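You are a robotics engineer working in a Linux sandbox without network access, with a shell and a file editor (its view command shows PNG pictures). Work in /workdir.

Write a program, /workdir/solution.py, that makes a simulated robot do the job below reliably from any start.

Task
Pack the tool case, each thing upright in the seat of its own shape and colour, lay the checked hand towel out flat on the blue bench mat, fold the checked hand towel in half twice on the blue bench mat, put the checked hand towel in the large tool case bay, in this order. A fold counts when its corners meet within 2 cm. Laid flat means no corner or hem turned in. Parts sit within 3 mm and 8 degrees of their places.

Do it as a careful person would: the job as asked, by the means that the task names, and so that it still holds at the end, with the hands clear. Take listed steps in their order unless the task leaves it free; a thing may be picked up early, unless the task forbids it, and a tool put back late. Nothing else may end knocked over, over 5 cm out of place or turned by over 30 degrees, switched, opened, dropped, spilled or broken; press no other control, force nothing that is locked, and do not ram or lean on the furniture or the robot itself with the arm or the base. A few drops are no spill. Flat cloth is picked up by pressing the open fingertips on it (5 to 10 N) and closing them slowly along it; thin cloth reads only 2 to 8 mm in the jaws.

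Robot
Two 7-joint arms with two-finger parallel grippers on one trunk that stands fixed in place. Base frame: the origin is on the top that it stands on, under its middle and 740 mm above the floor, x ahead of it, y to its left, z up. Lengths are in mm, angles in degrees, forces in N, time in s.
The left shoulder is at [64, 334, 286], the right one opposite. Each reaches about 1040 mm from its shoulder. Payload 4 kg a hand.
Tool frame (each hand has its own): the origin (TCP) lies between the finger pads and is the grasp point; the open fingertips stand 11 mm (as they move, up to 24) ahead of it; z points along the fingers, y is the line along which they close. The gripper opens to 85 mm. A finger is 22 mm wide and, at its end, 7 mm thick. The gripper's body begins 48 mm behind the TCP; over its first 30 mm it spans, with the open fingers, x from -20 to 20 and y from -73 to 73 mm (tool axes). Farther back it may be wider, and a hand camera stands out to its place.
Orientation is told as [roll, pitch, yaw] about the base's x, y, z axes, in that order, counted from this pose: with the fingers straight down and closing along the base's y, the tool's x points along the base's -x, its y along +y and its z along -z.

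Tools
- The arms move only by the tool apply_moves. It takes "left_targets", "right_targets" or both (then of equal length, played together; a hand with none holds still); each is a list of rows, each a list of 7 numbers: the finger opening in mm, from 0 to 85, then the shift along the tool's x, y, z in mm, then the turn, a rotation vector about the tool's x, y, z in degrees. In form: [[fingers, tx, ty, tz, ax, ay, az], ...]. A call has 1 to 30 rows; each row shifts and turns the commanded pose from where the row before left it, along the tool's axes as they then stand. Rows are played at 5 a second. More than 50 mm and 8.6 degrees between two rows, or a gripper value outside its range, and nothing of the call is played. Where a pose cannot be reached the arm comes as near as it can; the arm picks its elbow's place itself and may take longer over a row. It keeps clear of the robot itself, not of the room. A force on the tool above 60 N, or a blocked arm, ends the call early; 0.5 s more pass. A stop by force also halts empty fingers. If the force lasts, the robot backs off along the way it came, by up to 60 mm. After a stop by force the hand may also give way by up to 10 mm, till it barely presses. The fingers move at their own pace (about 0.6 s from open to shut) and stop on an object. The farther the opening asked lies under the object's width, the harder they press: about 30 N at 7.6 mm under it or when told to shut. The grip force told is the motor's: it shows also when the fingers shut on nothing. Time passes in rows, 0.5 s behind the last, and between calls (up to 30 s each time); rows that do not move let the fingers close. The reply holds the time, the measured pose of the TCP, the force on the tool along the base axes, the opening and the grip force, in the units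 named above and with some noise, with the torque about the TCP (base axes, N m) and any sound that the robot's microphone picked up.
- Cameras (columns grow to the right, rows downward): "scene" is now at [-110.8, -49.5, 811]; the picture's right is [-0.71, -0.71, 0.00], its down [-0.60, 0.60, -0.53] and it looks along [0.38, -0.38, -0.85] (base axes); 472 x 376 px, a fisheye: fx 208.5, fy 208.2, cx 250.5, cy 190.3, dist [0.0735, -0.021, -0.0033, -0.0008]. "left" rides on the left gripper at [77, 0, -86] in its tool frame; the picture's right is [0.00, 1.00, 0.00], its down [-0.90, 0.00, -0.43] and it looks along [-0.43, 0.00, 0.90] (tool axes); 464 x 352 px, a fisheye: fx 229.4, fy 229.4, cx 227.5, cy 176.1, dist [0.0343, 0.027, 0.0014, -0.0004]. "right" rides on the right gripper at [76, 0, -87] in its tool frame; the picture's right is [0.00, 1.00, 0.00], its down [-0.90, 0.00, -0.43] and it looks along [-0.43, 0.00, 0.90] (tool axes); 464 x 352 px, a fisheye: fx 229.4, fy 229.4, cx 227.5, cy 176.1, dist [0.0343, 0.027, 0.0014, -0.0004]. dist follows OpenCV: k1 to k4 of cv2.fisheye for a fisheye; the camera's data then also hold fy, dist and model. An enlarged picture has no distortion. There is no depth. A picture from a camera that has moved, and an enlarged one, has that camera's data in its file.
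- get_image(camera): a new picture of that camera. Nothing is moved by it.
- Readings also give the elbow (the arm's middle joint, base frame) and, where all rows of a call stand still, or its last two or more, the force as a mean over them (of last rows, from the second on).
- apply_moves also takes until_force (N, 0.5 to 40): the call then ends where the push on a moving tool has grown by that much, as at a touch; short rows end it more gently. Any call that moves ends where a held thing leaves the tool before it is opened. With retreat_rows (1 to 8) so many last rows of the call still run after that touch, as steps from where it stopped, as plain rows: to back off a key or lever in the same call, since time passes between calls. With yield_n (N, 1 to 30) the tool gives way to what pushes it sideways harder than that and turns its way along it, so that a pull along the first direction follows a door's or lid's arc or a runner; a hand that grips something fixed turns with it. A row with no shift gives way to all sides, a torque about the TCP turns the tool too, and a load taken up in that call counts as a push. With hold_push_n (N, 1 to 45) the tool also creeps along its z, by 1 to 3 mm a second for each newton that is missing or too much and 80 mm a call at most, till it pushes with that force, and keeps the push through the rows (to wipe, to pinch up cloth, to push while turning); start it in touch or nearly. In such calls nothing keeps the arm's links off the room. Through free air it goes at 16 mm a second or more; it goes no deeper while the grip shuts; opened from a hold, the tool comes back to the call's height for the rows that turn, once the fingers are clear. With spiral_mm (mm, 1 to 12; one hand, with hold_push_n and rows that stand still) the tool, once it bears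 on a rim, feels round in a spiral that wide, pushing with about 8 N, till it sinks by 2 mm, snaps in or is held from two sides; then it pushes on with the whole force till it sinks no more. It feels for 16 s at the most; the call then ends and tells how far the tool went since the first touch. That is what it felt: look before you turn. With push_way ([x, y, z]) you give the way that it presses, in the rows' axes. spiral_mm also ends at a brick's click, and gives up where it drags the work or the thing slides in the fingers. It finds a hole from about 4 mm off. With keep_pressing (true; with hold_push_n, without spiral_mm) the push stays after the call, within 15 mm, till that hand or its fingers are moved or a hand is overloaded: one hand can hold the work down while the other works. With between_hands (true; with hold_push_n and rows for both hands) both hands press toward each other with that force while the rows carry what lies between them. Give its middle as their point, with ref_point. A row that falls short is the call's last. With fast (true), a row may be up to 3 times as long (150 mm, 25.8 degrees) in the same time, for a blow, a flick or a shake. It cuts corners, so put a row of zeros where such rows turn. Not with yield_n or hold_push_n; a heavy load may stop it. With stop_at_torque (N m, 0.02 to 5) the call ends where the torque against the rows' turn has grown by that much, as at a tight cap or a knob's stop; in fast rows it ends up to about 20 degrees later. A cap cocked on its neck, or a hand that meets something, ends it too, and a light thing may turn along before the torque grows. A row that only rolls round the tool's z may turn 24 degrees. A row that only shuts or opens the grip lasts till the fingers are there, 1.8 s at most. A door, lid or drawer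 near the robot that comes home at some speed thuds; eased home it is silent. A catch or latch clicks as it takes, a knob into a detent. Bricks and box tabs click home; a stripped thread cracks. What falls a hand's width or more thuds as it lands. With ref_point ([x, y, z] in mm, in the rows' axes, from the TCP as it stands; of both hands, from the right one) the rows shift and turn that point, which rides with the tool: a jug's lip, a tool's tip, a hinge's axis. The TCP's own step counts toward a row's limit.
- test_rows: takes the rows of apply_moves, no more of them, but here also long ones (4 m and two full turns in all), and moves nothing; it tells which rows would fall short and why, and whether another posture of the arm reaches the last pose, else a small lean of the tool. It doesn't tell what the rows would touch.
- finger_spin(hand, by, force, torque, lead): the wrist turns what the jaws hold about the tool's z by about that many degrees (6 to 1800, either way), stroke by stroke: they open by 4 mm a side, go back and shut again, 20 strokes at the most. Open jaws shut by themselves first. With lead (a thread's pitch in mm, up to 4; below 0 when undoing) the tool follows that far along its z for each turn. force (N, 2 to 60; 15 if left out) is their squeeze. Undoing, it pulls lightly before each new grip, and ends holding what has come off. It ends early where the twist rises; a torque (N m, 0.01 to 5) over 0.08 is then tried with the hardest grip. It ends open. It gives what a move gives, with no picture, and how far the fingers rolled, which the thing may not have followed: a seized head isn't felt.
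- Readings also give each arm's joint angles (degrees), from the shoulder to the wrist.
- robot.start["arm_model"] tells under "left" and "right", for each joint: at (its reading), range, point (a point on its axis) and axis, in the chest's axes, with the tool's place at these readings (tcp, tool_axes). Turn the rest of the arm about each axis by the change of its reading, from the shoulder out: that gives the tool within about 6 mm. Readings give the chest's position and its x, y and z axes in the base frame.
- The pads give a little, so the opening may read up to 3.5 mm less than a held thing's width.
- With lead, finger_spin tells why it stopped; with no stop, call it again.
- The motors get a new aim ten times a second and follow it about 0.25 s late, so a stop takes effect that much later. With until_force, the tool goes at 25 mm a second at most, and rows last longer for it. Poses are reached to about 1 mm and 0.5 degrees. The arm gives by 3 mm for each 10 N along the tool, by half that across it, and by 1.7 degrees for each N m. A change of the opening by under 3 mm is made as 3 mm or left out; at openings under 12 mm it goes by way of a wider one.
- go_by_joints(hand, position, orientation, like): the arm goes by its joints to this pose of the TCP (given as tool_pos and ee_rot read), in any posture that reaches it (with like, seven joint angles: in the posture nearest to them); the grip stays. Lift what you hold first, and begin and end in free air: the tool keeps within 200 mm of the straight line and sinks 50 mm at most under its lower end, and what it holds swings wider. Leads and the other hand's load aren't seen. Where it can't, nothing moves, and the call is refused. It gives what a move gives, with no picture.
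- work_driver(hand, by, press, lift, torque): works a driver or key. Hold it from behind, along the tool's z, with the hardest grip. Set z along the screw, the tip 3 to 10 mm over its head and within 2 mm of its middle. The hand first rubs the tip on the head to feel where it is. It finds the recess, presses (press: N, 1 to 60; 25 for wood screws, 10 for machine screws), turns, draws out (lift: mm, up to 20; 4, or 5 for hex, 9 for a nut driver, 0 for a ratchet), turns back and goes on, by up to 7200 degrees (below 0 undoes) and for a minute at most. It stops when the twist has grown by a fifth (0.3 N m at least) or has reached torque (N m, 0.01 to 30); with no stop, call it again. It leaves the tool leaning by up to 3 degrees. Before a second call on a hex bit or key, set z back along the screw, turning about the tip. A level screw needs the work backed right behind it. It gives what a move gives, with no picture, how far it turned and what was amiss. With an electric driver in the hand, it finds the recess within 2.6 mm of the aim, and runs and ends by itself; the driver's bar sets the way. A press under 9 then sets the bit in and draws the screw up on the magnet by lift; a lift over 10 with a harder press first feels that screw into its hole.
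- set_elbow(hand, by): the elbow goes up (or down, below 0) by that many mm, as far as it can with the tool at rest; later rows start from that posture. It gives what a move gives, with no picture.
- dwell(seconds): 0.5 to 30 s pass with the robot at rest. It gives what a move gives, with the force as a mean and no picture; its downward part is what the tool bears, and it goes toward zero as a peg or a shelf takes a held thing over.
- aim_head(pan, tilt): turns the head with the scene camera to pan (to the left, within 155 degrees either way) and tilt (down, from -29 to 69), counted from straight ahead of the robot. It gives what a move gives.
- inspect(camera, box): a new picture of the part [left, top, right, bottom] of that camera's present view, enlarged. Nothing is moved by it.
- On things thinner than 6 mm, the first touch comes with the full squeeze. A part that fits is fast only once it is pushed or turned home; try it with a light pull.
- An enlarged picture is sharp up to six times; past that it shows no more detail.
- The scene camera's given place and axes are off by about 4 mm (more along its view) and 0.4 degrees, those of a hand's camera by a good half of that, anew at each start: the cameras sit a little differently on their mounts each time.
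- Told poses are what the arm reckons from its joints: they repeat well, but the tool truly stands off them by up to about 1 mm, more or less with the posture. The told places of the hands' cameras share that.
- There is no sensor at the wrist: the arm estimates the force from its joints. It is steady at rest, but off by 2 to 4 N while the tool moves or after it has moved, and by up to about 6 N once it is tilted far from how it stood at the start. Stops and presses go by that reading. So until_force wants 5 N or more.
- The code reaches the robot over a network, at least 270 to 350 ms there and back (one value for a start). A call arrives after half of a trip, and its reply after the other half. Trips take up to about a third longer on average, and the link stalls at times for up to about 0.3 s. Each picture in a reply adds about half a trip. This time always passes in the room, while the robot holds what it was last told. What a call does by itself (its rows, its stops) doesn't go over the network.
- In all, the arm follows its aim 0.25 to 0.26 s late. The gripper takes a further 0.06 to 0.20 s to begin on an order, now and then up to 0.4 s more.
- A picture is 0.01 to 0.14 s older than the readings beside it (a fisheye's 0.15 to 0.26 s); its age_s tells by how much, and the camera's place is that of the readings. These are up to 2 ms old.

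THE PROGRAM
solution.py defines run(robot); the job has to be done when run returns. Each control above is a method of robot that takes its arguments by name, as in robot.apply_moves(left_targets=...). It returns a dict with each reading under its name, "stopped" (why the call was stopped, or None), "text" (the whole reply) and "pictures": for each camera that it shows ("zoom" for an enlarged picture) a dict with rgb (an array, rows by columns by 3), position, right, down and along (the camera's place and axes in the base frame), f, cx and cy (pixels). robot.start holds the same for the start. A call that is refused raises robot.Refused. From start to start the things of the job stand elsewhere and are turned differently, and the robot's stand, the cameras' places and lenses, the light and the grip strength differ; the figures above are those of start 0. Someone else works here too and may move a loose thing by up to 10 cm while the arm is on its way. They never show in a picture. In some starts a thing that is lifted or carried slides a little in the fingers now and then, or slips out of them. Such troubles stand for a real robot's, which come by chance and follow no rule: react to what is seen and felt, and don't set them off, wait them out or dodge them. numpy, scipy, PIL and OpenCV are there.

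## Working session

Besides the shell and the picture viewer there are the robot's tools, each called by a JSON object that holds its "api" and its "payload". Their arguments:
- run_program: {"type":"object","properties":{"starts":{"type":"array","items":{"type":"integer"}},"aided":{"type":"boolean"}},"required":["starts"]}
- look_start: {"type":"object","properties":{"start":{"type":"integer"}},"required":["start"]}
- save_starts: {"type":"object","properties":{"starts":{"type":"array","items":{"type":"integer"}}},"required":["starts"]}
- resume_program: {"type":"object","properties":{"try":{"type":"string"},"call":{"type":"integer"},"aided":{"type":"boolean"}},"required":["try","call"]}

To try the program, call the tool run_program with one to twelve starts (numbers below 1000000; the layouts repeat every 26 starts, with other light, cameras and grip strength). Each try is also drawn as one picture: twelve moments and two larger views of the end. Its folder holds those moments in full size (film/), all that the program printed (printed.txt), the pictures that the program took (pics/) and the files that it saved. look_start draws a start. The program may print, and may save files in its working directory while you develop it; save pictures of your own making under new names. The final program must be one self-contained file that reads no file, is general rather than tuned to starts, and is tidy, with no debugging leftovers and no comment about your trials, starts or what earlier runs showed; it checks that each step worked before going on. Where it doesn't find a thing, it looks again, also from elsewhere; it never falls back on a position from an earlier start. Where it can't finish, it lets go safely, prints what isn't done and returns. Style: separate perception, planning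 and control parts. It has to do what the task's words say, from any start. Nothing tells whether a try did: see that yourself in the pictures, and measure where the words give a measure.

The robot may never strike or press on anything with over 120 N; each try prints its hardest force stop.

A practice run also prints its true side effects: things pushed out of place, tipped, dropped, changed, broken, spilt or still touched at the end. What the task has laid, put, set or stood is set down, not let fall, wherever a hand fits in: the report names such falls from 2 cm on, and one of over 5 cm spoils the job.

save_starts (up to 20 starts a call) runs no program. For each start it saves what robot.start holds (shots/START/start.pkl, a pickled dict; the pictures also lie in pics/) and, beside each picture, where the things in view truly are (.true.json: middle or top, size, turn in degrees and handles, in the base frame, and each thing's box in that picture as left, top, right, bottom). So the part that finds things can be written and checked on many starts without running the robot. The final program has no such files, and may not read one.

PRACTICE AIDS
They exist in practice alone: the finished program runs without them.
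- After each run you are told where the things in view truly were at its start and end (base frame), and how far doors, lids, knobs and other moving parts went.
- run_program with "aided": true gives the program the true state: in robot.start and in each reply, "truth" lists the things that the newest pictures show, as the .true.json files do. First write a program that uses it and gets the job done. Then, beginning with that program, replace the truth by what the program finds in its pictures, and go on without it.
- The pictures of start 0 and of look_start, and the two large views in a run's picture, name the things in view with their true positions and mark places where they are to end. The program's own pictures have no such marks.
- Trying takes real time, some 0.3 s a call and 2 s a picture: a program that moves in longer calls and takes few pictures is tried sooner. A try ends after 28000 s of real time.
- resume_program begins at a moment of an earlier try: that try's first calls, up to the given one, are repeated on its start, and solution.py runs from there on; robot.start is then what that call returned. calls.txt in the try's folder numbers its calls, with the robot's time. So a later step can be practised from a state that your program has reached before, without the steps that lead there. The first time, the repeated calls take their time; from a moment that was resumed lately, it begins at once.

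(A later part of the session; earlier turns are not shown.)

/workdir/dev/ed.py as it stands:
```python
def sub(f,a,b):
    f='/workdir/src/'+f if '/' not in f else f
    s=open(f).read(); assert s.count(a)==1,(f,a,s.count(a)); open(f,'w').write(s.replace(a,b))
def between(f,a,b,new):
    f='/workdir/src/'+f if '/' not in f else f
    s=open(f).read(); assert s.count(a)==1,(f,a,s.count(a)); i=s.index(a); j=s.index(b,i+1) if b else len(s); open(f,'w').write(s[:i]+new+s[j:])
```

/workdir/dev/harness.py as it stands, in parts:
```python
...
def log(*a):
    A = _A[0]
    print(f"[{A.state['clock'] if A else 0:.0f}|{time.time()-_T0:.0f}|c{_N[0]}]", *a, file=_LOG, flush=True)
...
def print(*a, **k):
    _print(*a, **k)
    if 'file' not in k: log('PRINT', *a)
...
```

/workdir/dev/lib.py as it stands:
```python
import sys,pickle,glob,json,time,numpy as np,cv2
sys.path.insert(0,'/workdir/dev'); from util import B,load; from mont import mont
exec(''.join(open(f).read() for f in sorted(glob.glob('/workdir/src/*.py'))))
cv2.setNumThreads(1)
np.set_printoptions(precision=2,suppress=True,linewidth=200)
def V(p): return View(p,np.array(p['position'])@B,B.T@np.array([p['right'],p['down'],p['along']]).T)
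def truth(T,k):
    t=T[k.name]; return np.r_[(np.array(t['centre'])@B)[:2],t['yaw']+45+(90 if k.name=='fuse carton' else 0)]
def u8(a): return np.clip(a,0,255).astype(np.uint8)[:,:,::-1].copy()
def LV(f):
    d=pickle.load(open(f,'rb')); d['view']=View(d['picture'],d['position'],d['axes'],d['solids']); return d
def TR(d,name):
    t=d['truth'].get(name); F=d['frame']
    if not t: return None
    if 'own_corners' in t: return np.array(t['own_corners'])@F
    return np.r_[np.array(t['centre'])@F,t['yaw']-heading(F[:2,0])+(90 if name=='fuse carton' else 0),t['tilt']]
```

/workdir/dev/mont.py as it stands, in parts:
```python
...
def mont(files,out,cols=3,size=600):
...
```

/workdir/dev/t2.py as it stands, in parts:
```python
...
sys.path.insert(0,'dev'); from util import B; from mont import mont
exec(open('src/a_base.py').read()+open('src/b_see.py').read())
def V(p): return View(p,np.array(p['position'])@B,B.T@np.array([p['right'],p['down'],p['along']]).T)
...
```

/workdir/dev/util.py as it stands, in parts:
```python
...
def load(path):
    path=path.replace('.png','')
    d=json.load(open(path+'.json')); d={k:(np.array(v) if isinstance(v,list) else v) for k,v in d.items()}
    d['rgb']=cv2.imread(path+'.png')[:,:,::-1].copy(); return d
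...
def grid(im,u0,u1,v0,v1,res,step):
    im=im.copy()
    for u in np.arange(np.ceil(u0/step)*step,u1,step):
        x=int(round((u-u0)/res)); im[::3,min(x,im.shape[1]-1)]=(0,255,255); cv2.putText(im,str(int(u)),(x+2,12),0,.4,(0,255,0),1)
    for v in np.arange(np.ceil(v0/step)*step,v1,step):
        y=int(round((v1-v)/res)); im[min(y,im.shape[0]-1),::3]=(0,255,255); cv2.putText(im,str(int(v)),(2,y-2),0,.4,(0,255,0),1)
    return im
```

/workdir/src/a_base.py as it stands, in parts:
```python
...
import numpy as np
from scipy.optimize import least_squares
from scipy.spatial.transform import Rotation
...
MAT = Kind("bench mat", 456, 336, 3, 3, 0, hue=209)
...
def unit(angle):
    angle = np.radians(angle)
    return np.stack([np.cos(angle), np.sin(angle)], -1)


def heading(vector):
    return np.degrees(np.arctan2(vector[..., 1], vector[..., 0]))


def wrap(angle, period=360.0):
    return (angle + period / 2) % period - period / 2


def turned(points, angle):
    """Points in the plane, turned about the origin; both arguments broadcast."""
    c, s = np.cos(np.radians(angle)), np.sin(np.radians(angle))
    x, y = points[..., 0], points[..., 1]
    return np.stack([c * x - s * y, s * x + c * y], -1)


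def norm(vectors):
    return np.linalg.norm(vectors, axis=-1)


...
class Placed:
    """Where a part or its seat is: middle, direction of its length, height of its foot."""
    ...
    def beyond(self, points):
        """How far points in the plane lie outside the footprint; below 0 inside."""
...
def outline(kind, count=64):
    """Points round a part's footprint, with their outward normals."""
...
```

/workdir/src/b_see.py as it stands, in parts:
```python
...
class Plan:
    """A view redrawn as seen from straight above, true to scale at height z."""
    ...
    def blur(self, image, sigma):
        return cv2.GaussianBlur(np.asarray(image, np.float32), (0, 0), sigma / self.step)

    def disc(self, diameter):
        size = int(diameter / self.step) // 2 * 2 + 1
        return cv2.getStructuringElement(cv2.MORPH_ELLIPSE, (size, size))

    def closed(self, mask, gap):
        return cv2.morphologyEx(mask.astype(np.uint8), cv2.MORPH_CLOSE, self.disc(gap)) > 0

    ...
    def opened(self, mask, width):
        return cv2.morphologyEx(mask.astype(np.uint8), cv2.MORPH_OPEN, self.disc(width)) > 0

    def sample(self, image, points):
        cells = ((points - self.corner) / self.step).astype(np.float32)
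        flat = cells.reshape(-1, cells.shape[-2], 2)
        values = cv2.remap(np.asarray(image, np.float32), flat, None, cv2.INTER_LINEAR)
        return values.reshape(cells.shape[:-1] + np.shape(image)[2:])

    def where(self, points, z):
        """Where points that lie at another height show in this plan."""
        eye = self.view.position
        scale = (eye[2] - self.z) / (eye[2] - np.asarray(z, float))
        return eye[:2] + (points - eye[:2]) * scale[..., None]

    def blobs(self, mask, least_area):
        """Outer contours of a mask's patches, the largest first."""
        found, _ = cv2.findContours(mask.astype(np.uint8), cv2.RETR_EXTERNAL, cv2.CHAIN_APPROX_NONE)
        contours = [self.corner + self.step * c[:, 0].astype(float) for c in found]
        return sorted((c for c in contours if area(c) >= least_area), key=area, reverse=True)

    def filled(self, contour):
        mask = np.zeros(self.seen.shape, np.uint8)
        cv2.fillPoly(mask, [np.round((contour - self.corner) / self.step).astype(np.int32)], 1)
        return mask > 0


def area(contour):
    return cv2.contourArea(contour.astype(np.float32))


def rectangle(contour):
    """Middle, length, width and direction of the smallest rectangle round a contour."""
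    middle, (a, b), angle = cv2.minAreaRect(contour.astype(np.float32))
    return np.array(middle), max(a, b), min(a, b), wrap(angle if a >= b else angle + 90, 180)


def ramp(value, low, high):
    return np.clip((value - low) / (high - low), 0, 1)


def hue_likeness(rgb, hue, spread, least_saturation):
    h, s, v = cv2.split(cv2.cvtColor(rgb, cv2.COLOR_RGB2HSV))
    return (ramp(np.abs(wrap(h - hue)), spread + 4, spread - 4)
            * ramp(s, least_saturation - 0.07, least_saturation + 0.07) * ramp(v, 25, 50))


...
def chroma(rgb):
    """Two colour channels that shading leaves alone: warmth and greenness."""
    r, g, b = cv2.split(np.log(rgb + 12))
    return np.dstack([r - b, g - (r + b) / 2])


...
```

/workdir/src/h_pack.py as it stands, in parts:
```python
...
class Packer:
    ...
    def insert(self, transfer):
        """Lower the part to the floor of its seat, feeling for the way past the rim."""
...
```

```bash
cd /workdir && cat dev/mont.py dev/util.py; ls runs/013_start0 runs/013_start0/pics runs/010_start0/pics runs/011_start0/pics; cat runs/013_start0/printed.txt | cut -c1-260 | tail -40
```

```text
import sys,cv2,numpy as np
def mont(files,out,cols=3,size=600):
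    ims=[]
    for f in files:
        im=cv2.imread(f) if isinstance(f,str) else f
        s=size/max(im.shape[:2]); im=cv2.resize(im,None,fx=s,fy=s,interpolation=cv2.INTER_AREA if s<1 else cv2.INTER_CUBIC)
        if isinstance(f,str): cv2.putText(im,f.split('/')[-1][:-4],(4,16),0,0.55,(0,255,255),1,cv2.LINE_AA)
        ims.append(im)
    H=max(i.shape[0] for i in ims); W=max(i.shape[1] for i in ims)
    ims=[cv2.copyMakeBorder(i,0,H-i.shape[0],0,W-i.shape[1],0) for i in ims]
    cols=min(cols,len(ims))
    while len(ims)%cols: ims.append(np.zeros_like(ims[0]))
    cv2.imwrite(out,np.vstack([np.hstack(ims[i:i+cols]) for i in range(0,len(ims),cols)]))
if __name__=='__main__':
    mont(sys.argv[3:],'/workdir/view/a.png',int(sys.argv[1]),int(sys.argv[2]))
import json, cv2, numpy as np, pickle, glob
S=np.sqrt(.5)
B=np.array([[S,S,0],[-S,S,0],[0,0,1]])   # columns u,v,z in base
def load(path):
    path=path.replace('.png','')
    d=json.load(open(path+'.json')); d={k:(np.array(v) if isinstance(v,list) else v) for k,v in d.items()}
    d['rgb']=cv2.imread(path+'.png')[:,:,::-1].copy(); return d
def project(p,P):
    d=np.asarray(P,float)-p['position']
    x,y,z=d@p['right'],d@p['down'],d@p['along']
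    if p.get('model')=='fisheye':
        r=np.hypot(x,y)+1e-9; t=np.arctan2(r,z); k=p['dist']
        td=t*(1+k[0]*t**2+k[1]*t**4+k[2]*t**6+k[3]*t**8)
        return np.stack([p['cx']+p['f']*td*x/r,p['cy']+p['fy']*td*y/r],-1)
    z=np.where(z>1e-3,z,1e-3)
    return np.stack([p['cx']+p['f']*x/z,p['cy']+p['f']*y/z],-1)
def ortho(p,u0,u1,v0,v1,z,res=1.0):
    U,V=np.meshgrid(np.arange(u0,u1,res),np.arange(v1,v0,-res))
    P=np.stack([U,V,np.full_like(U,z,dtype=float)],-1)@B.T
    q=project(p,P).astype(np.float32)
    return cv2.remap(p['rgb'],q[...,0],q[...,1],cv2.INTER_CUBIC)
def grid(im,u0,u1,v0,v1,res,step):
    im=im.copy()
    for u in np.arange(np.ceil(u0/step)*step,u1,step):
        x=int(round((u-u0)/res)); im[::3,min(x,im.shape[1]-1)]=(0,255,255); cv2.putText(im,str(int(u)),(x+2,12),0,.4,(0,255,0),1)
    for v in np.arange(np.ceil(v0/step)*step,v1,step):
        y=int(round((v1-v)/res)); im[min(y,im.shape[0]-1),::3]=(0,255,255); cv2.putText(im,str(int(v)),(2,y-2),0,.4,(0,255,0),1)
    return im
runs/010_start0/pics:
062_right.json
062_right.png
063_zoom.json
063_zoom.png
070_left.json
070_left.png
071_right.json
071_right.png
073_zoom.json
073_zoom.png
079_zoom.json
079_zoom.png
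083_zoom.json
083_zoom.png
084_right.json
084_right.png
085_zoom.json
085_zoom.png

runs/011_start0/pics:
087_zoom.json
087_zoom.png
088_right.json
088_right.png
099_zoom.json
099_zoom.png

runs/013_start0:
calls.txt
film
film.png
pics
printed.txt
solution.py

runs/013_start0/pics:
101_zoom.json
101_zoom.png
102_right.json
102_right.png
108_zoom.json
108_zoom.png
112_zoom.json
112_zoom.png
117_right.json
117_right.png
119_zoom.json
119_zoom.png
123_zoom.json
123_zoom.png
   towel [[212, -49, 4], [235, 211, 21], [609, 197, 20], [605, -62, 4]] mid [414.  77.   5.] open 0.98 top 21.0 {}
[151.7 rt1.7]  l [267.6, -38.2, 100.6, 178.0, 0.2, 0.1, 36.0] F[-0.5, -1.2, -0.9] gf0.0 j[86, 45, 12, 80, -10, 56, -25] r [550.3, -46.4, 100.3, 178.4, 0.1, 0.1, 36.5] F[-1.7, 2.3, 0.4] gf0.1 j[-1, 21, 21, 129, -14, 32, -14] 
[153.2 rt1.2] near l [267.0, -38.0, 27.9, 178.0, 0.1, 0.1, 36.0] F[-0.3, 0.6, -1.0] gf0.0 j[85, 51, 10, 83, -11, 47, -24] r [549.6, -47.0, 28.9, 178.4, 0.1, -0.0, 36.5] F[0.3, 0.3, 1.5] gf0.0 j[-9, 32, 12, 132, -23, 17, -6] 
[156.5 rt5.7] pinch l [269.1, -37.6, 28.4, 178.1, 0.5, 0.2, 2.5] F[-1.1, 1.4, 6.3] gf30.3 j[85, 51, 10, 83, -10, 47, -24] r [550.2, -45.7, 28.0, 178.4, 0.1, 0.5, 2.5] F[0.4, 1.8, 6.6] gf19.8 j[-10, 32, 11, 133, -23, 16, -6] 
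[160.1 rt9.5] fold l [273.1, 183.1, 28.6, 178.3, -1.1, -25.4, 2.5] F[-2.8, -2.8, 7.0] gf29.9 j[34, 47, -9, 101, -30, 39, 31] r [557.2, 175.8, 28.8, 178.1, -1.2, -25.7, 2.5] F[-1.8, -1.6, 7.0] gf20.2 j[29, 58, 26, 78, -9, 70, -52] 
   towel [[225, 157, 23], [233, 204, 22], [613, 190, 17], [605, 148, 10]] mid [415. 135.   6.] open 0.5 top 25.0 {}
[164.5 rt7.5] release l [273.0, 185.2, 124.7, 178.3, -1.1, -25.3, 36.5] F[-1.7, 0.7, -1.1] gf0.1 j[35, 36, -7, 98, -27, 51, 24] r [557.3, 176.4, 127.1, 178.1, -1.0, -25.3, 36.5] F[0.4, 1.4, 0.0] gf0.0 j[30, 49, 28, 75, -6, 81, -51] 
[166.9 rt1.3]  l [100.2, 198.9, 295.8, 179.9, -0.4, -0.1, 85.2] F[-0.4, 1.5, -0.4] gf0.1 j[54, 1, -5, 108, 0, 72, -14] r [470.2, 70.3, 327.8, 179.8, -0.1, -0.2, 85.2] F[-0.5, 2.3, -0.1] gf0.1 j[35, 2, 29, 101, -1, 78, -52] 
   towel [[222, 215, 17], [233, 217, 19], [614, 203, 15], [611, 197, 25]] mid [416. 148.   6.] open 0.51 top 25.0 {}
[171.6 rt2.5]  r [236.4, 154.5, 97.4, 267.3, -0.0, -0.1, 36.5] F[0.3, 0.4, 1.3] gf0.0 j[44, 25, -9, 122, 7, 34, -16] 
[173.0 rt1.3] near r [236.5, 155.1, 27.5, 267.3, 0.2, -0.1, 36.8] F[-0.8, 1.2, 7.5] gf0.9 j[47, 35, -6, 125, 10, 21, -18] 
[180.0 rt14.9] pinch r [237.2, 155.7, 29.3, 267.4, 0.1, -0.2, 4.0] F[0.7, 0.8, 6.9] gf10.4 j[47, 35, -6, 124, 9, 21, -18] 
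   towel [[217, 200, 28], [230, 209, 12], [603, 202, 15], [599, 194, 25]] mid [404. 150.   6.] open 0.47 top 36.0 {}
[185.7 rt13.9] fold2 r [581.0, 139.9, 30.3, 267.5, -25.3, 1.0, 4.0] F[-2.7, 1.4, 3.0] gf10.5 j[-16, 54, -13, 85, -7, 62, 53] 
   towel [[566, 186, 38], [566, 185, 36], [608, 202, 14], [604, 199, 22]] mid [509. 146.   8.] open 0.26 top 44.0 {}
[188.5 rt5.5] release r [581.4, 140.3, 130.0, 267.4, -25.1, 1.1, 36.0] F[-0.2, 1.2, -2.0] gf0.1 j[-16, 44, -14, 82, -7, 74, 50] 
[192.3 rt1.9]  l [100.4, 199.0, 295.6, 179.9, -0.5, -0.1, 85.2] F[-0.3, 1.4, -0.4] gf0.1 j[54, 1, -5, 108, 0, 72, -14] r [470.1, 69.2, 327.5, 179.8, -0.1, 0.0, 85.2] F[-1.5, 0.9, 0.1] gf0.1 j[9, 2, 1, 100, 0, 77, -53] 
   towel [[621, 191, 17], [600, 199, 27], [618, 204, 12], [613, 203, 19]] mid [519. 146.   8.] open 0.26 top 28.0 {}
```

View /workdir/start0/pics/000_scene.png

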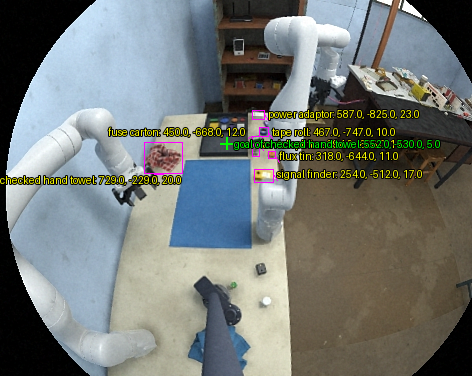

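```bash
cd /workdir && python3 dev/mont.py 3 560 runs/010_start0/pics/063_zoom.png runs/010_start0/pics/073_zoom.png runs/011_start0/pics/087_zoom.png runs/013_start0/pics/108_zoom.png runs/013_start0/pics/112_zoom.png runs/013_start0/pics/123_zoom.png; ls runs/00[6-9]_start0/pics
```

```text
runs/006_start0/pics:
000_left.json
000_left.png
000_right.json
000_right.png
000_scene.json
000_scene.png
003_zoom.json
003_zoom.png
007_zoom.json
007_zoom.png
010_zoom.json
010_zoom.png
014_zoom.json
014_zoom.png
015_scene.json
015_scene.png
016_zoom.json
016_zoom.png

runs/007_start0/pics:
000_left.json
000_left.png
000_right.json
000_right.png
000_scene.json
000_scene.png
004_zoom.json
004_zoom.png
010_right.json
010_right.png
012_zoom.json
012_zoom.png
015_zoom.json
015_zoom.png
016_left.json
016_left.png
017_right.json
017_right.png

runs/008_start0/pics:
018_right.json
018_right.png
023_zoom.json
023_zoom.png
026_right.json
026_right.png
031_right.json
031_right.png
033_zoom.json
033_zoom.png
037_zoom.json
037_zoom.png
038_right.json
038_right.png

runs/009_start0/pics:
040_right.json
040_right.png
042_zoom.json
042_zoom.png
045_left.json
045_left.png
050_left.json
050_left.png
052_zoom.json
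052_zoom.png
055_zoom.json
055_zoom.png
059_zoom.json
059_zoom.png
060_right.json
060_right.png
```

View /workdir/view/a.png

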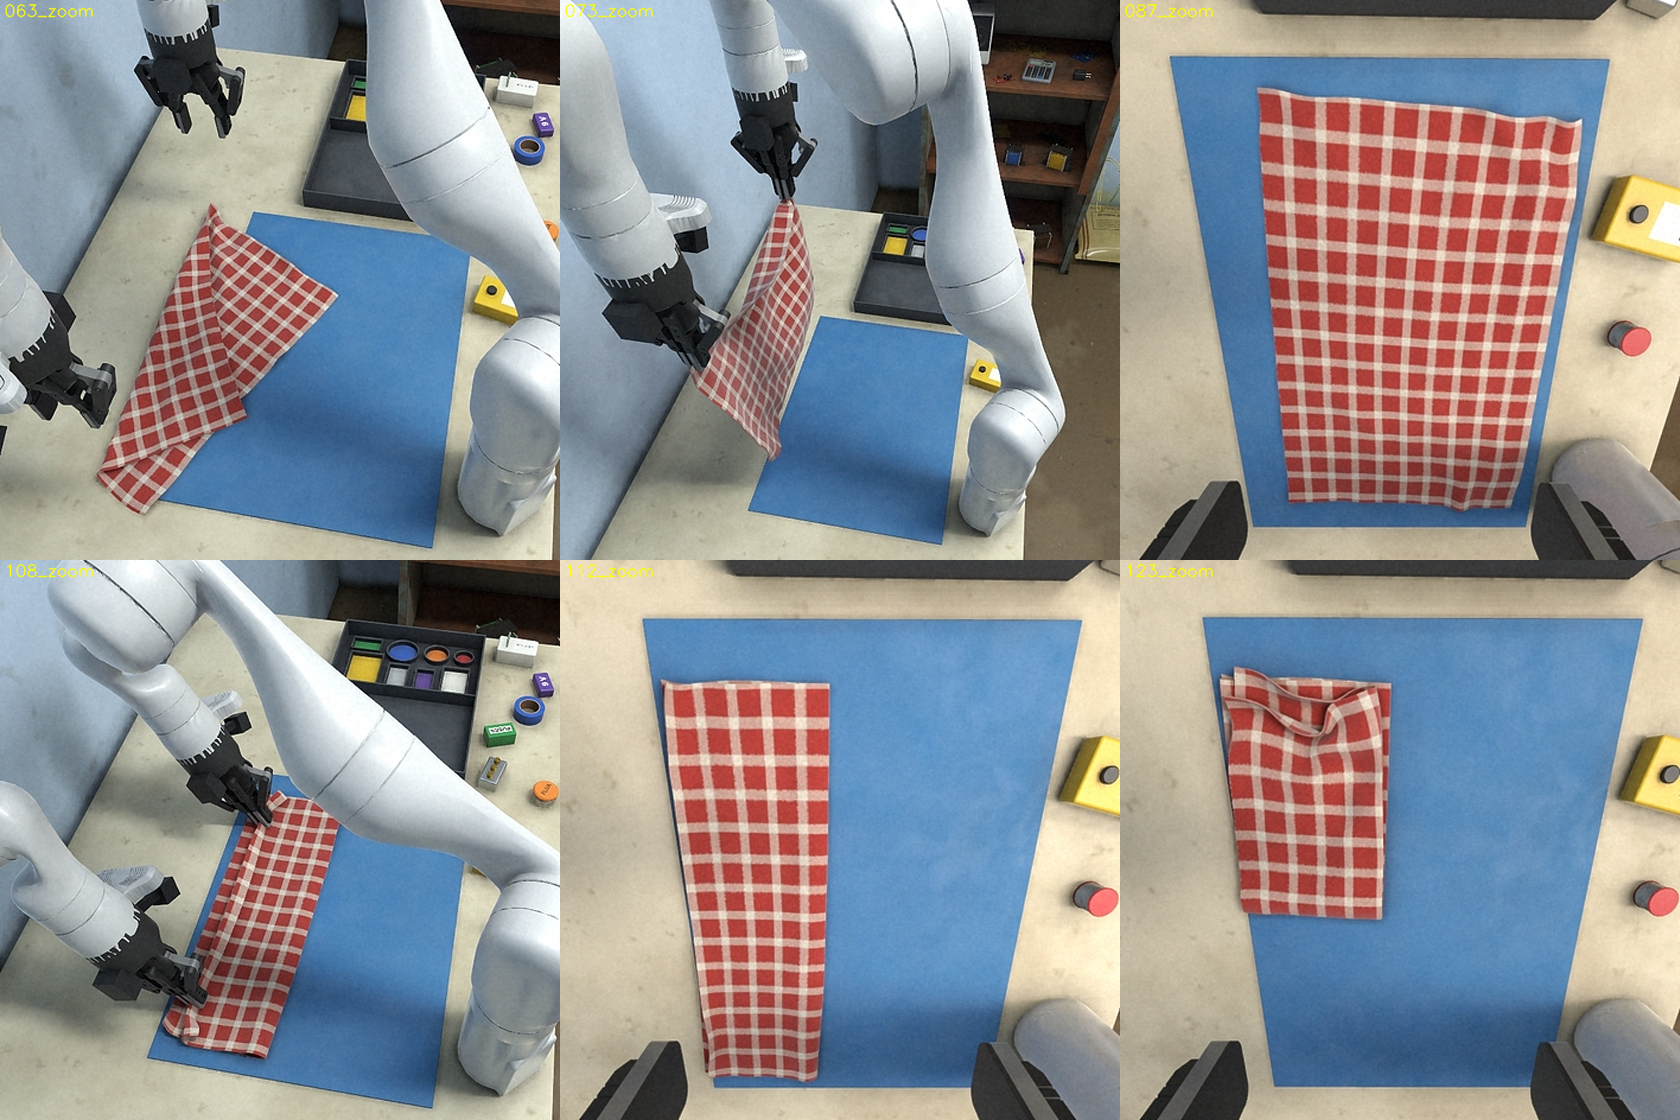

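```bash
cd /workdir && python3 - <<'E'
import json,glob,cv2,numpy as np,pickle
for s in (0,3,14):
    T=json.load(open(f'shots/{s}/pics/000_scene.true.json'))
    T=T if isinstance(T,list) else T.get('things',T)
    for t in T:
        if 'towel' in t['name']: print(s,t)
for f in ['runs/011_start0/pics/087_zoom','runs/010_start0/pics/063_zoom']:
    print(cv2.imread(f+'.png').shape, json.load(open(f+'.json')))
E
grep -h towel runs/010_start0/printed.txt runs/011_start0/printed.txt | cut -c1-200; cat runs/010_start0/printed.txt | cut -c1-230 | head -30
```

```text
0 {'name': 'checked hand towel', 'centre': [729.0, -229.0, 20.0], 'corners': [[858.0, -231.0, 1.0], [782.0, -153.0, 24.0], [607.0, -207.0, 2.0], [672.0, -318.0, 4.0]], 'top_z': 66.0, 'own_corners': [[720.0, -305.0, 1.0], [607.0, -207.0, 2.0], [681.0, -145.0, 23.0], [842.0, -226.0, 1.0]], 'lies_open': 0.26, 'box': [144, 142, 182, 173]}
3 {'name': 'checked hand towel', 'centre': [703.0, -238.0, 23.0], 'corners': [[820.0, -222.0, 1.0], [706.0, -172.0, 34.0], [574.0, -245.0, 2.0], [662.0, -335.0, 17.0]], 'top_z': 76.0, 'own_corners': [[706.0, -314.0, 1.0], [574.0, -245.0, 2.0], [639.0, -192.0, 8.0], [803.0, -220.0, 1.0]], 'lies_open': 0.23, 'box': [144, 126, 179, 155]}
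14 {'name': 'checked hand towel', 'centre': [482.0, -15.0, 19.0], 'corners': [[627.0, 9.0, 57.0], [553.0, 80.0, 29.0], [355.0, -3.0, 2.0], [432.0, -108.0, 7.0]], 'top_z': 64.0, 'own_corners': [[478.0, -87.0, 1.0], [355.0, -3.0, 2.0], [428.0, 52.0, 3.0], [620.0, 15.0, 44.0]], 'lies_open': 0.29, 'box': [215, 104, 259, 157]}
(464, 464, 3) {'position': [416.3, -353.1, 413.6], 'right': [-0.707, -0.7072, 0.0045], 'down': [-0.6367, 0.6393, 0.4311], 'along': [-0.3077, 0.302, -0.9023], 'f': 349.6, 'cx': 226.0, 'cy': 346.4, 'age_s': 0.191}
(472, 472, 3) {'position': [-100.4, -41.6, 814.4], 'right': [-0.5729, -0.8197, 0.0], 'down': [-0.6718, 0.4695, -0.5729], 'along': [0.4695, -0.3282, -0.8197], 'f': 590.4, 'cx': 320.4, 'cy': 253.8, 'age_s': 0.239}
   towel [[174, 211, 1], [315, 125, 4], [651, 281, 15], [520, 52, 4]] mid [411. 213.   5.] open 0.62 top 27.0 {}
   towel [[182, 224, 16], [309, 121, 4], [652, 272, 11], [523, 66, 9]] mid [410. 206.   5.] open 0.61 top 26.0 {}
   towel [[182, 224, 16], [309, 121, 4], [652, 272, 11], [523, 66, 9]] mid [410. 206.   5.] open 0.61 top 26.0 {}
   towel [[237, 199, 365], [250, 173, 95], [635, 204, 111], [607, 200, 358]] mid [430. 194. 229.] open 0.18 top 367.0 {}
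   towel [[233, -91, 21], [243, 164, 17], [636, 150, 4], [610, -92, 13]] mid [429.  24.   5.] open 0.96 top 24.0 {}
   towel [[227, -101, 4], [243, 163, 17], [635, 150, 4], [617, -109, 4]] mid [429.  24.   5.] open 0.98 top 17.0 {}
   towel [[227, -101, 4], [243, 163, 17], [635, 150, 4], [617, -109, 4]] mid [429.  24.   5.] open 0.98 top 17.0 {}
   towel [[227, -101, 4], [243, 163, 17], [635, 150, 4], [617, -109, 4]] mid [429.  24.   5.] open 0.98 top 17.0 {}
   towel [[227, -101, 4], [243, 163, 17], [635, 150, 4], [617, -109, 4]] mid [429.  24.   5.] open 0.98 top 17.0 {}
   towel [[212, -49, 4], [235, 211, 21], [609, 197, 20], [605, -62, 4]] mid [414.  77.   5.] open 0.98 top 21.0 {}
   towel [[174, 211, 1], [315, 125, 4], [651, 281, 15], [520, 52, 4]] mid [411. 213.   5.] open 0.62 top 27.0 {}
[97.0 rt4.0]  l [196.2, 216.3, 118.9, 155.4, -0.1, 0.3, 36.0] F[1.6, 0.3, -0.6] gf0.0 j[64, 26, 14, 113, -9, 42, 25] r [509.7, 71.4, 119.6, 155.3, 0.1, 0.3, 36.5] F[1.0, 1.8, -1.1] gf0.1 j[18, 22, 19, 121, -11, 38, -61] 
[98.3 rt1.4] above l [196.6, 216.1, 69.2, 155.2, -0.1, 0.3, 36.0] F[-1.0, -0.1, 1.1] gf0.0 j[62, 32, 12, 116, -11, 34, 27] r [509.4, 71.4, 69.0, 155.2, 0.0, 0.0, 36.5] F[0.3, 0.0, 0.1] gf0.2 j[15, 29, 16, 123, -16, 30, -57] 
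[99.7 rt2.0] near l [196.3, 216.0, 26.1, 155.2, -0.1, 0.3, 36.0] F[-1.3, 1.1, 0.9] gf0.1 j[61, 38, 10, 117, -13, 26, 28] r [510.0, 71.9, 27.0, 155.2, 0.2, 0.1, 36.5] F[-0.9, 0.4, 5.6] gf0.1 j[12, 35, 12, 125, -19, 22, -54] 
[107.3 rt20.4] pinch l [198.3, 217.6, 27.2, 155.4, 0.4, 0.1, 3.5] F[-3.2, 1.2, 8.6] gf4.9 j[60, 37, 9, 117, -13, 26, 28] r [511.0, 72.7, 28.5, 155.4, 0.1, 0.4, 2.8] F[0.8, 3.0, 8.4] gf2.9 j[12, 35, 12, 125, -19, 22, -54] 
   towel [[182, 224, 16], [309, 121, 4], [652, 272, 11], [523, 66, 9]] mid [410. 206.   5.] open 0.61 top 26.0 {}
   towel [[182, 224, 16], [309, 121, 4], [652, 272, 11], [523, 66, 9]] mid [410. 206.   5.] open 0.61 top 26.0 {}
[111.4 rt10.3] lift l [254.7, 198.7, 375.8, 179.7, -0.1, -0.2, 2.0] F[0.4, 0.6, -0.2] gf29.7 j[67, 19, 19, 71, -6, 91, -4] r [593.3, 201.0, 376.4, 179.7, -0.3, -0.4, 2.8] F[1.4, 0.1, -0.1] gf3.3 j[15, 28, 17, 58, -8, 96, -46] 
   towel [[237, 199, 365], [250, 173, 95], [635, 204, 111], [607, 200, 358]] mid [430. 194. 229.] open 0.18 top 367.0 {}
0 left hand would fall short: row 2 (row 2: the arm would meet the robot's body; short by 18.0 mm and 0.0 degrees; no clear posture reaches the last pose from here; it does with the tool turned by [-15.0, 0.0, 0.0] degrees about t
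-15 every row is in reach
-30 every row is in reach
[118.1 rt14.6] lay l [251.6, -87.8, 30.4, 179.8, -0.1, -14.9, 2.0] F[-1.2, 2.2, 7.3] gf30.0 j[81, 49, 6, 90, -28, 37, -10] r [595.1, -86.5, 30.6, 180.0, -0.1, -15.1, 2.8] F[0.6, 1.6, 1.2] gf2.7 j[0, 38, 21, 122, 1, 29, -28] 
   towel [[233, -91, 21], [243, 164, 17], [636, 150, 4], [610, -92, 13]] mid [429.  24.   5.] open 0.96 top 24.0 {}
[121.9 rt5.8] release l [251.1, -87.0, 127.7, 179.9, -0.4, -15.1, 36.0] F[-0.6, -0.2, -2.5] gf0.1 j[82, 40, 8, 86, -24, 50, -16] r [595.3, -85.6, 130.9, 180.0, 0.0, -15.2, 36.5] F[-0.4, 2.2, 0.4] gf0.1 j[4, 25, 25, 117, 5, 47, -29
[125.3 rt2.1]  l [99.8, 198.1, 297.0, 179.7, -0.1, 0.1, 84.8] F[-1.5, 1.2, -1.1] gf0.0 j[77, 0, 17, 108, 0, 72, -14] r [469.2, 44.8, 327.1, 180.0, -0.1, -0.2, 85.2] F[-0.4, 1.2, 0.3] gf0.1 j[21, 0, 16, 103, 0, 77, -51] 
   towel [[227, -101, 4], [243, 163, 17], [635, 150, 4], [617, -109, 4]] mid [429.  24.   5.] open 0.98 top 17.0 {}
   towel [[227, -101, 4], [243, 163, 17], [635, 150, 4], [617, -109, 4]] mid [429.  24.   5.] open 0.98 top 17.0 {}
   towel [[227, -101, 4], [243, 163, 17], [635, 150, 4], [617, -109, 4]] mid [429.  24.   5.] open 0.98 top 17.0 {}
```

```bash
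cd /workdir && python3 dev/mont.py 3 520 runs/007_start0/pics/012_zoom.png runs/007_start0/pics/017_right.png runs/008_start0/pics/023_zoom.png runs/008_start0/pics/037_zoom.png runs/009_start0/pics/042_zoom.png runs/010_start0/pics/079_zoom.png
```

```text
(no output)
```

View /workdir/view/a.png

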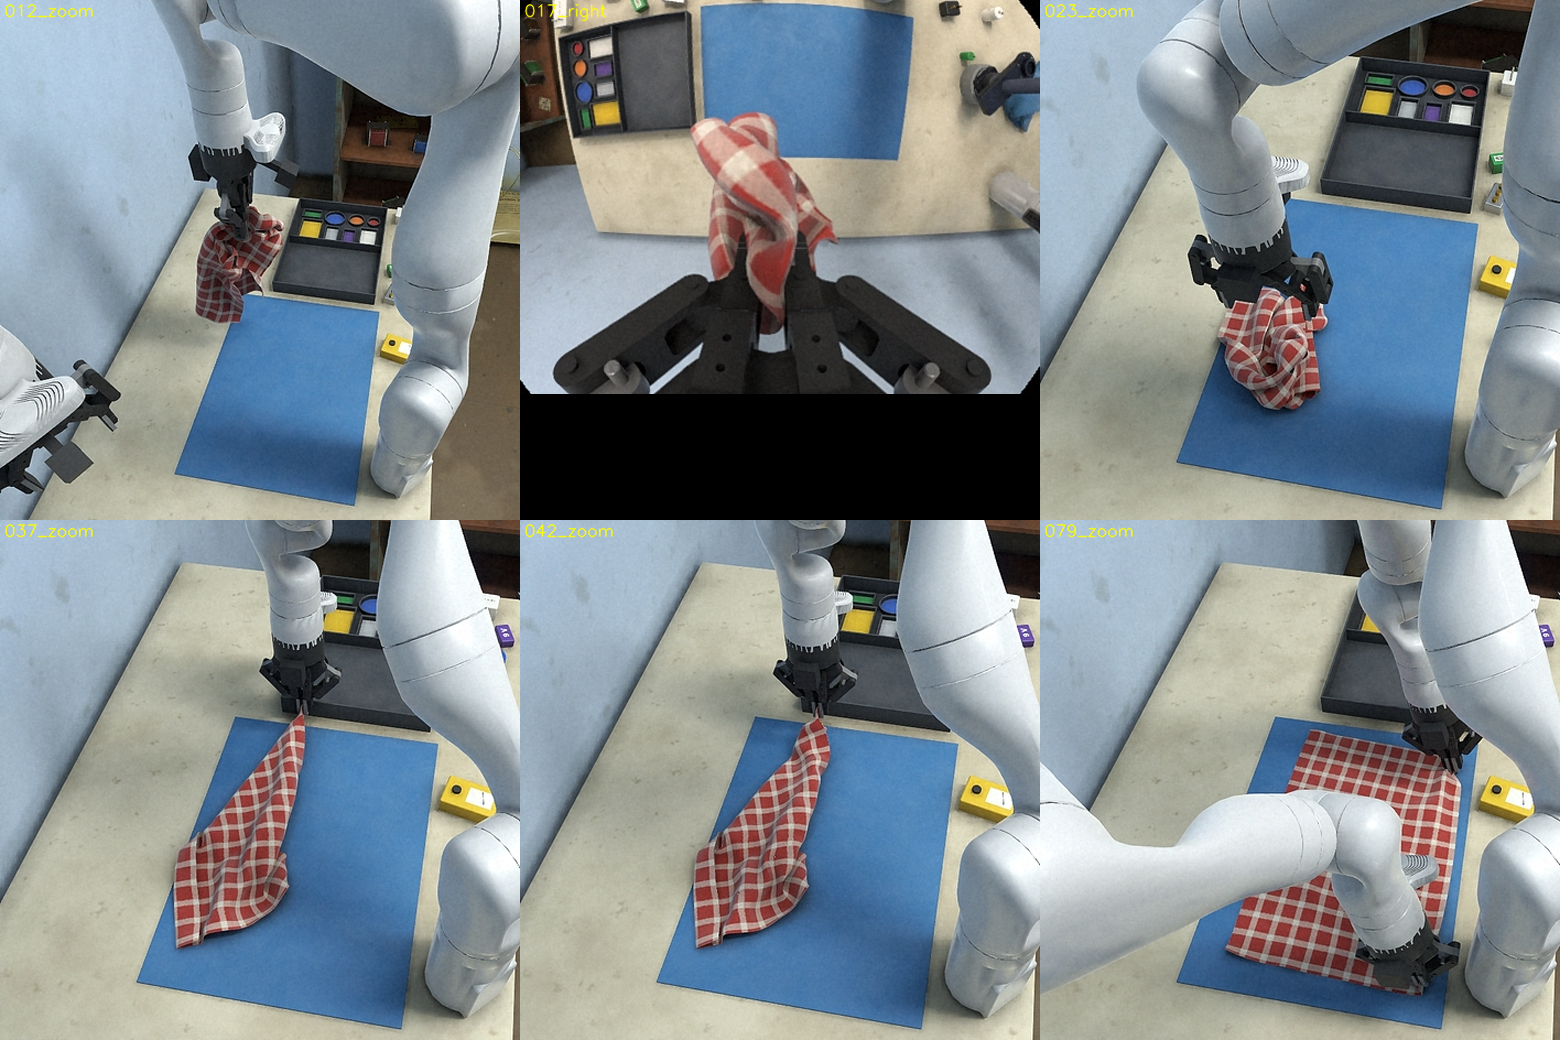

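```bash
cd /workdir && cat > src/d_towel_see.py <<'E'


# =============================================================================
# Perception: the towel
# =============================================================================

TOWEL_LENGTH, TOWEL_WIDTH, STRIPE = 393.0, 271.0, 8.0
TOWEL_DIAGONAL = float(np.hypot(TOWEL_LENGTH, TOWEL_WIDTH))


def redness(rgb):
    return np.log(rgb[..., 0] + 12) - np.log(rgb[..., 1] + 12)


def towel_mask(plan, mat):
    """The largest patch of red checks, with the pale stripes between and beside them."""
    rgb = plan.blur(plan.rgb, 0.6 * plan.step)
    red = plan.opened((hue_likeness(rgb, 0, 17, 0.4) > 0.5) & plan.seen, 3)
    near = cv2.dilate(red.astype(np.uint8), plan.disc(2 * STRIPE + 4)) > 0
    pink = redness(rgb) > max(redness(plan.view.bench).item(), 0.0) + 0.1
    on_mat = (mat.beyond(plan.grid) < -4) & (chroma(rgb)[..., 0] > -0.2)
    mask = plan.closed(red | plan.opened(near & (pink | on_mat) & plan.seen, 4), 1.6 * STRIPE)
    patches = plan.blobs(mask, 1500)
    return plan.filled(patches[0]) if patches else None


@dataclass(eq=False)
class Tip:
    """A point of the towel's outline, the two sides that run from it, and how like hems they are."""
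    at: np.ndarray
    sides: np.ndarray
    hems: np.ndarray

    @property
    def inward(self):
        return unit(heading(self.sides.sum(0)))

    @property
    def angle(self):
        return np.degrees(np.arccos(np.clip(self.sides[0] @ self.sides[1], -1, 1)))

    @property
    def sure(self):
        """0 to 1: how likely this is a corner of the towel and not of a fold."""
        square = ramp(abs(self.angle - 88), 35, 12)
        return float(max(self.hems.min() * (0.6 + 0.4 * square), 0.45 * self.hems.max() * ramp(self.angle, 100, 65)))


class Cloth:
    """The towel as it is seen from above."""

    def __init__(self, plan, mask):
        self.plan, self.mask = plan, mask
        ring = plan.blobs(mask, 0)[0]
        ring = ring if cv2.contourArea(ring.astype(np.float32), True) > 0 else ring[::-1]
        ring = gaussian_filter1d(ring, 1.5 / plan.step, axis=0, mode="wrap")
        run = np.r_[0, np.cumsum(norm(np.diff(ring, axis=0)))]
        self.outline = np.stack([np.interp(np.arange(0, run[-1], 2.0), run, column) for column in ring.T], -1)
        self.middle = plan.grid[mask].mean(0)
        self.spread = area(self.outline) / (TOWEL_LENGTH * TOWEL_WIDTH)
        around = cv2.dilate(mask.astype(np.uint8), plan.disc(3 * plan.step)) > 0
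        self.whole = plan.seen[around].all() and around[1:-1, 1:-1].sum() == around.sum()

    @staticmethod
    def find(view, middle, size, mat, z=8.0):
        plan = Plan(view, middle, size, z, float(np.clip(size / 500, 1.0, 3.0)))
        mask = towel_mask(plan, mat)
        return None if mask is None else Cloth(plan, mask)

    @cached_property
    def stripes(self):
        """The slope of the pattern at each cell; none at the outline."""
        plan = self.plan
        smooth = plan.blur(redness(plan.rgb), 1.3)
        inner = cv2.erode(self.mask.astype(np.uint8), plan.disc(7))
        return np.dstack(np.gradient(smooth)[::-1]) * inner[..., None]

    def runs_with_stripes(self, points, way):
        """0 to 1: whether the stripes at these points run this way, as they do beside a hem."""
        slopes = self.plan.sample(self.stripes, points).reshape(-1, 2)
        weight, off = norm(slopes) ** 2, wrap(heading(slopes) - heading(way) - 90, 180)
        return float(ramp(weight @ np.exp(-(off / 14) ** 2) / (weight.sum() + 1e-6), 0.1, 0.3))

    @cached_property
    def tips(self):
        ring, count = self.outline, len(self.outline)
        back, ahead = np.roll(ring, 13, 0) - ring, np.roll(ring, -13, 0) - ring
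        angle = (heading(back) - heading(ahead)) % 360
        tips = []
        for index in np.flatnonzero((angle < 132) & (angle == minimum_filter1d(angle, 17, mode="wrap"))):
            sides, hems = [], []
            for sign in (-1, 1):
                side = ring[(index + sign * np.arange(3, 22)) % count]
                way = unit(heading(side[-7:].mean(0) - side[:7].mean(0)))
                inside = side + np.arange(4.0, 28.0, 1.5)[:, None, None] * turned(way, 90 * sign)
                sides.append(way)
                hems.append(self.runs_with_stripes(inside, way))
            tips.append(Tip(ring[index], np.array(sides), np.array(hems)))
        return tips
E
python3 - <<'E'
import sys; sys.path.insert(0,'/workdir/dev')
from ed import *
sub('a_base.py','from scipy.optimize import least_squares','from scipy.ndimage import gaussian_filter1d, minimum_filter1d\nfrom scipy.optimize import least_squares')
E
cat > dev/tw.py <<'E'
from lib import *
MATP=Placed(MAT,np.array([425.,44.5]))
def draw(c,truth=None,label='',extra=()):
    p=c.plan; im=u8(p.rgb); px=lambda a:tuple(np.round((np.array(a)[:2]-p.corner)/p.step).astype(int).tolist())
    cv2.polylines(im,[np.round((c.outline-p.corner)/p.step).astype(np.int32)],True,(0,255,0),1)
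    if truth is not None:
        for t in truth: cv2.circle(im,px(p.where(t[None,:2],t[2:3])[0]),5,(255,0,255),2)
    for t in c.tips:
        for s,h in zip(t.sides,t.hems): cv2.line(im,px(t.at),px(t.at+40*s),(0,int(255*h),int(255*h)),2)
    for e in extra: cv2.drawMarker(im,px(e),(255,255,0),cv2.MARKER_CROSS,12,2)
    lo,hi=np.maximum(np.array(px(c.outline.min(0)-30)),0),np.array(px(c.outline.max(0)+30)); im=np.ascontiguousarray(im[lo[1]:hi[1],lo[0]:hi[0]][::-1])
    for t in c.tips:
        x,y=np.array(px(t.at-12*t.inward))-lo; cv2.putText(im,f'{t.sure*9.99:.0f}',(int(x)-5,int(im.shape[0]-y)+5),0,.6,(0,0,0),2)
    cv2.putText(im,f'{label} {c.spread:.2f}'+('' if c.whole else ' CUT'),(2,14),0,.5,(255,255,255),3);cv2.putText(im,f'{label} {c.spread:.2f}'+('' if c.whole else ' CUT'),(2,14),0,.5,(0,0,0),1)
    return im
if __name__=='__main__':
    ims=[]
    for f in ['runs/011_start0/pics/087_zoom','runs/010_start0/pics/063_zoom','runs/010_start0/pics/085_zoom','runs/013_start0/pics/123_zoom','runs/009_start0/pics/042_zoom','runs/009_start0/pics/059_zoom']:
        t=time.time(); c=Cloth.find(V(load(f)),np.array([420.,120]),620,MATP); c.tips; print(time.time()-t,rectangle(c.outline)); ims.append(draw(c))
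    mont(ims,'view/a.png',3,480)
E
python3 dev/tw.py
```

```text
0.14484810829162598 (array([431.72,  25.33]), 395.5835876464844, 269.25238037109375, -2.164031982421875)
0.0915215015411377 (array([407.54, 180.88]), 478.2992858886719, 234.39193725585938, -1.681793212890625)
0.08788728713989258 (array([431.55,  24.79]), 394.513671875, 269.8731689453125, -2.504638671875)
0.08014035224914551 (array([518.63, 143.2 ]), 201.2530975341797, 139.59603881835938, -3.281402587890625)
0.08307838439941406 (array([455.11, 153.2 ]), 421.6253967285156, 163.1858367919922, 3.980820417404175)
0.08761310577392578 (array([407.52, 180.88]), 478.3087158203125, 234.50071716308594, -1.6995773315429688)
```

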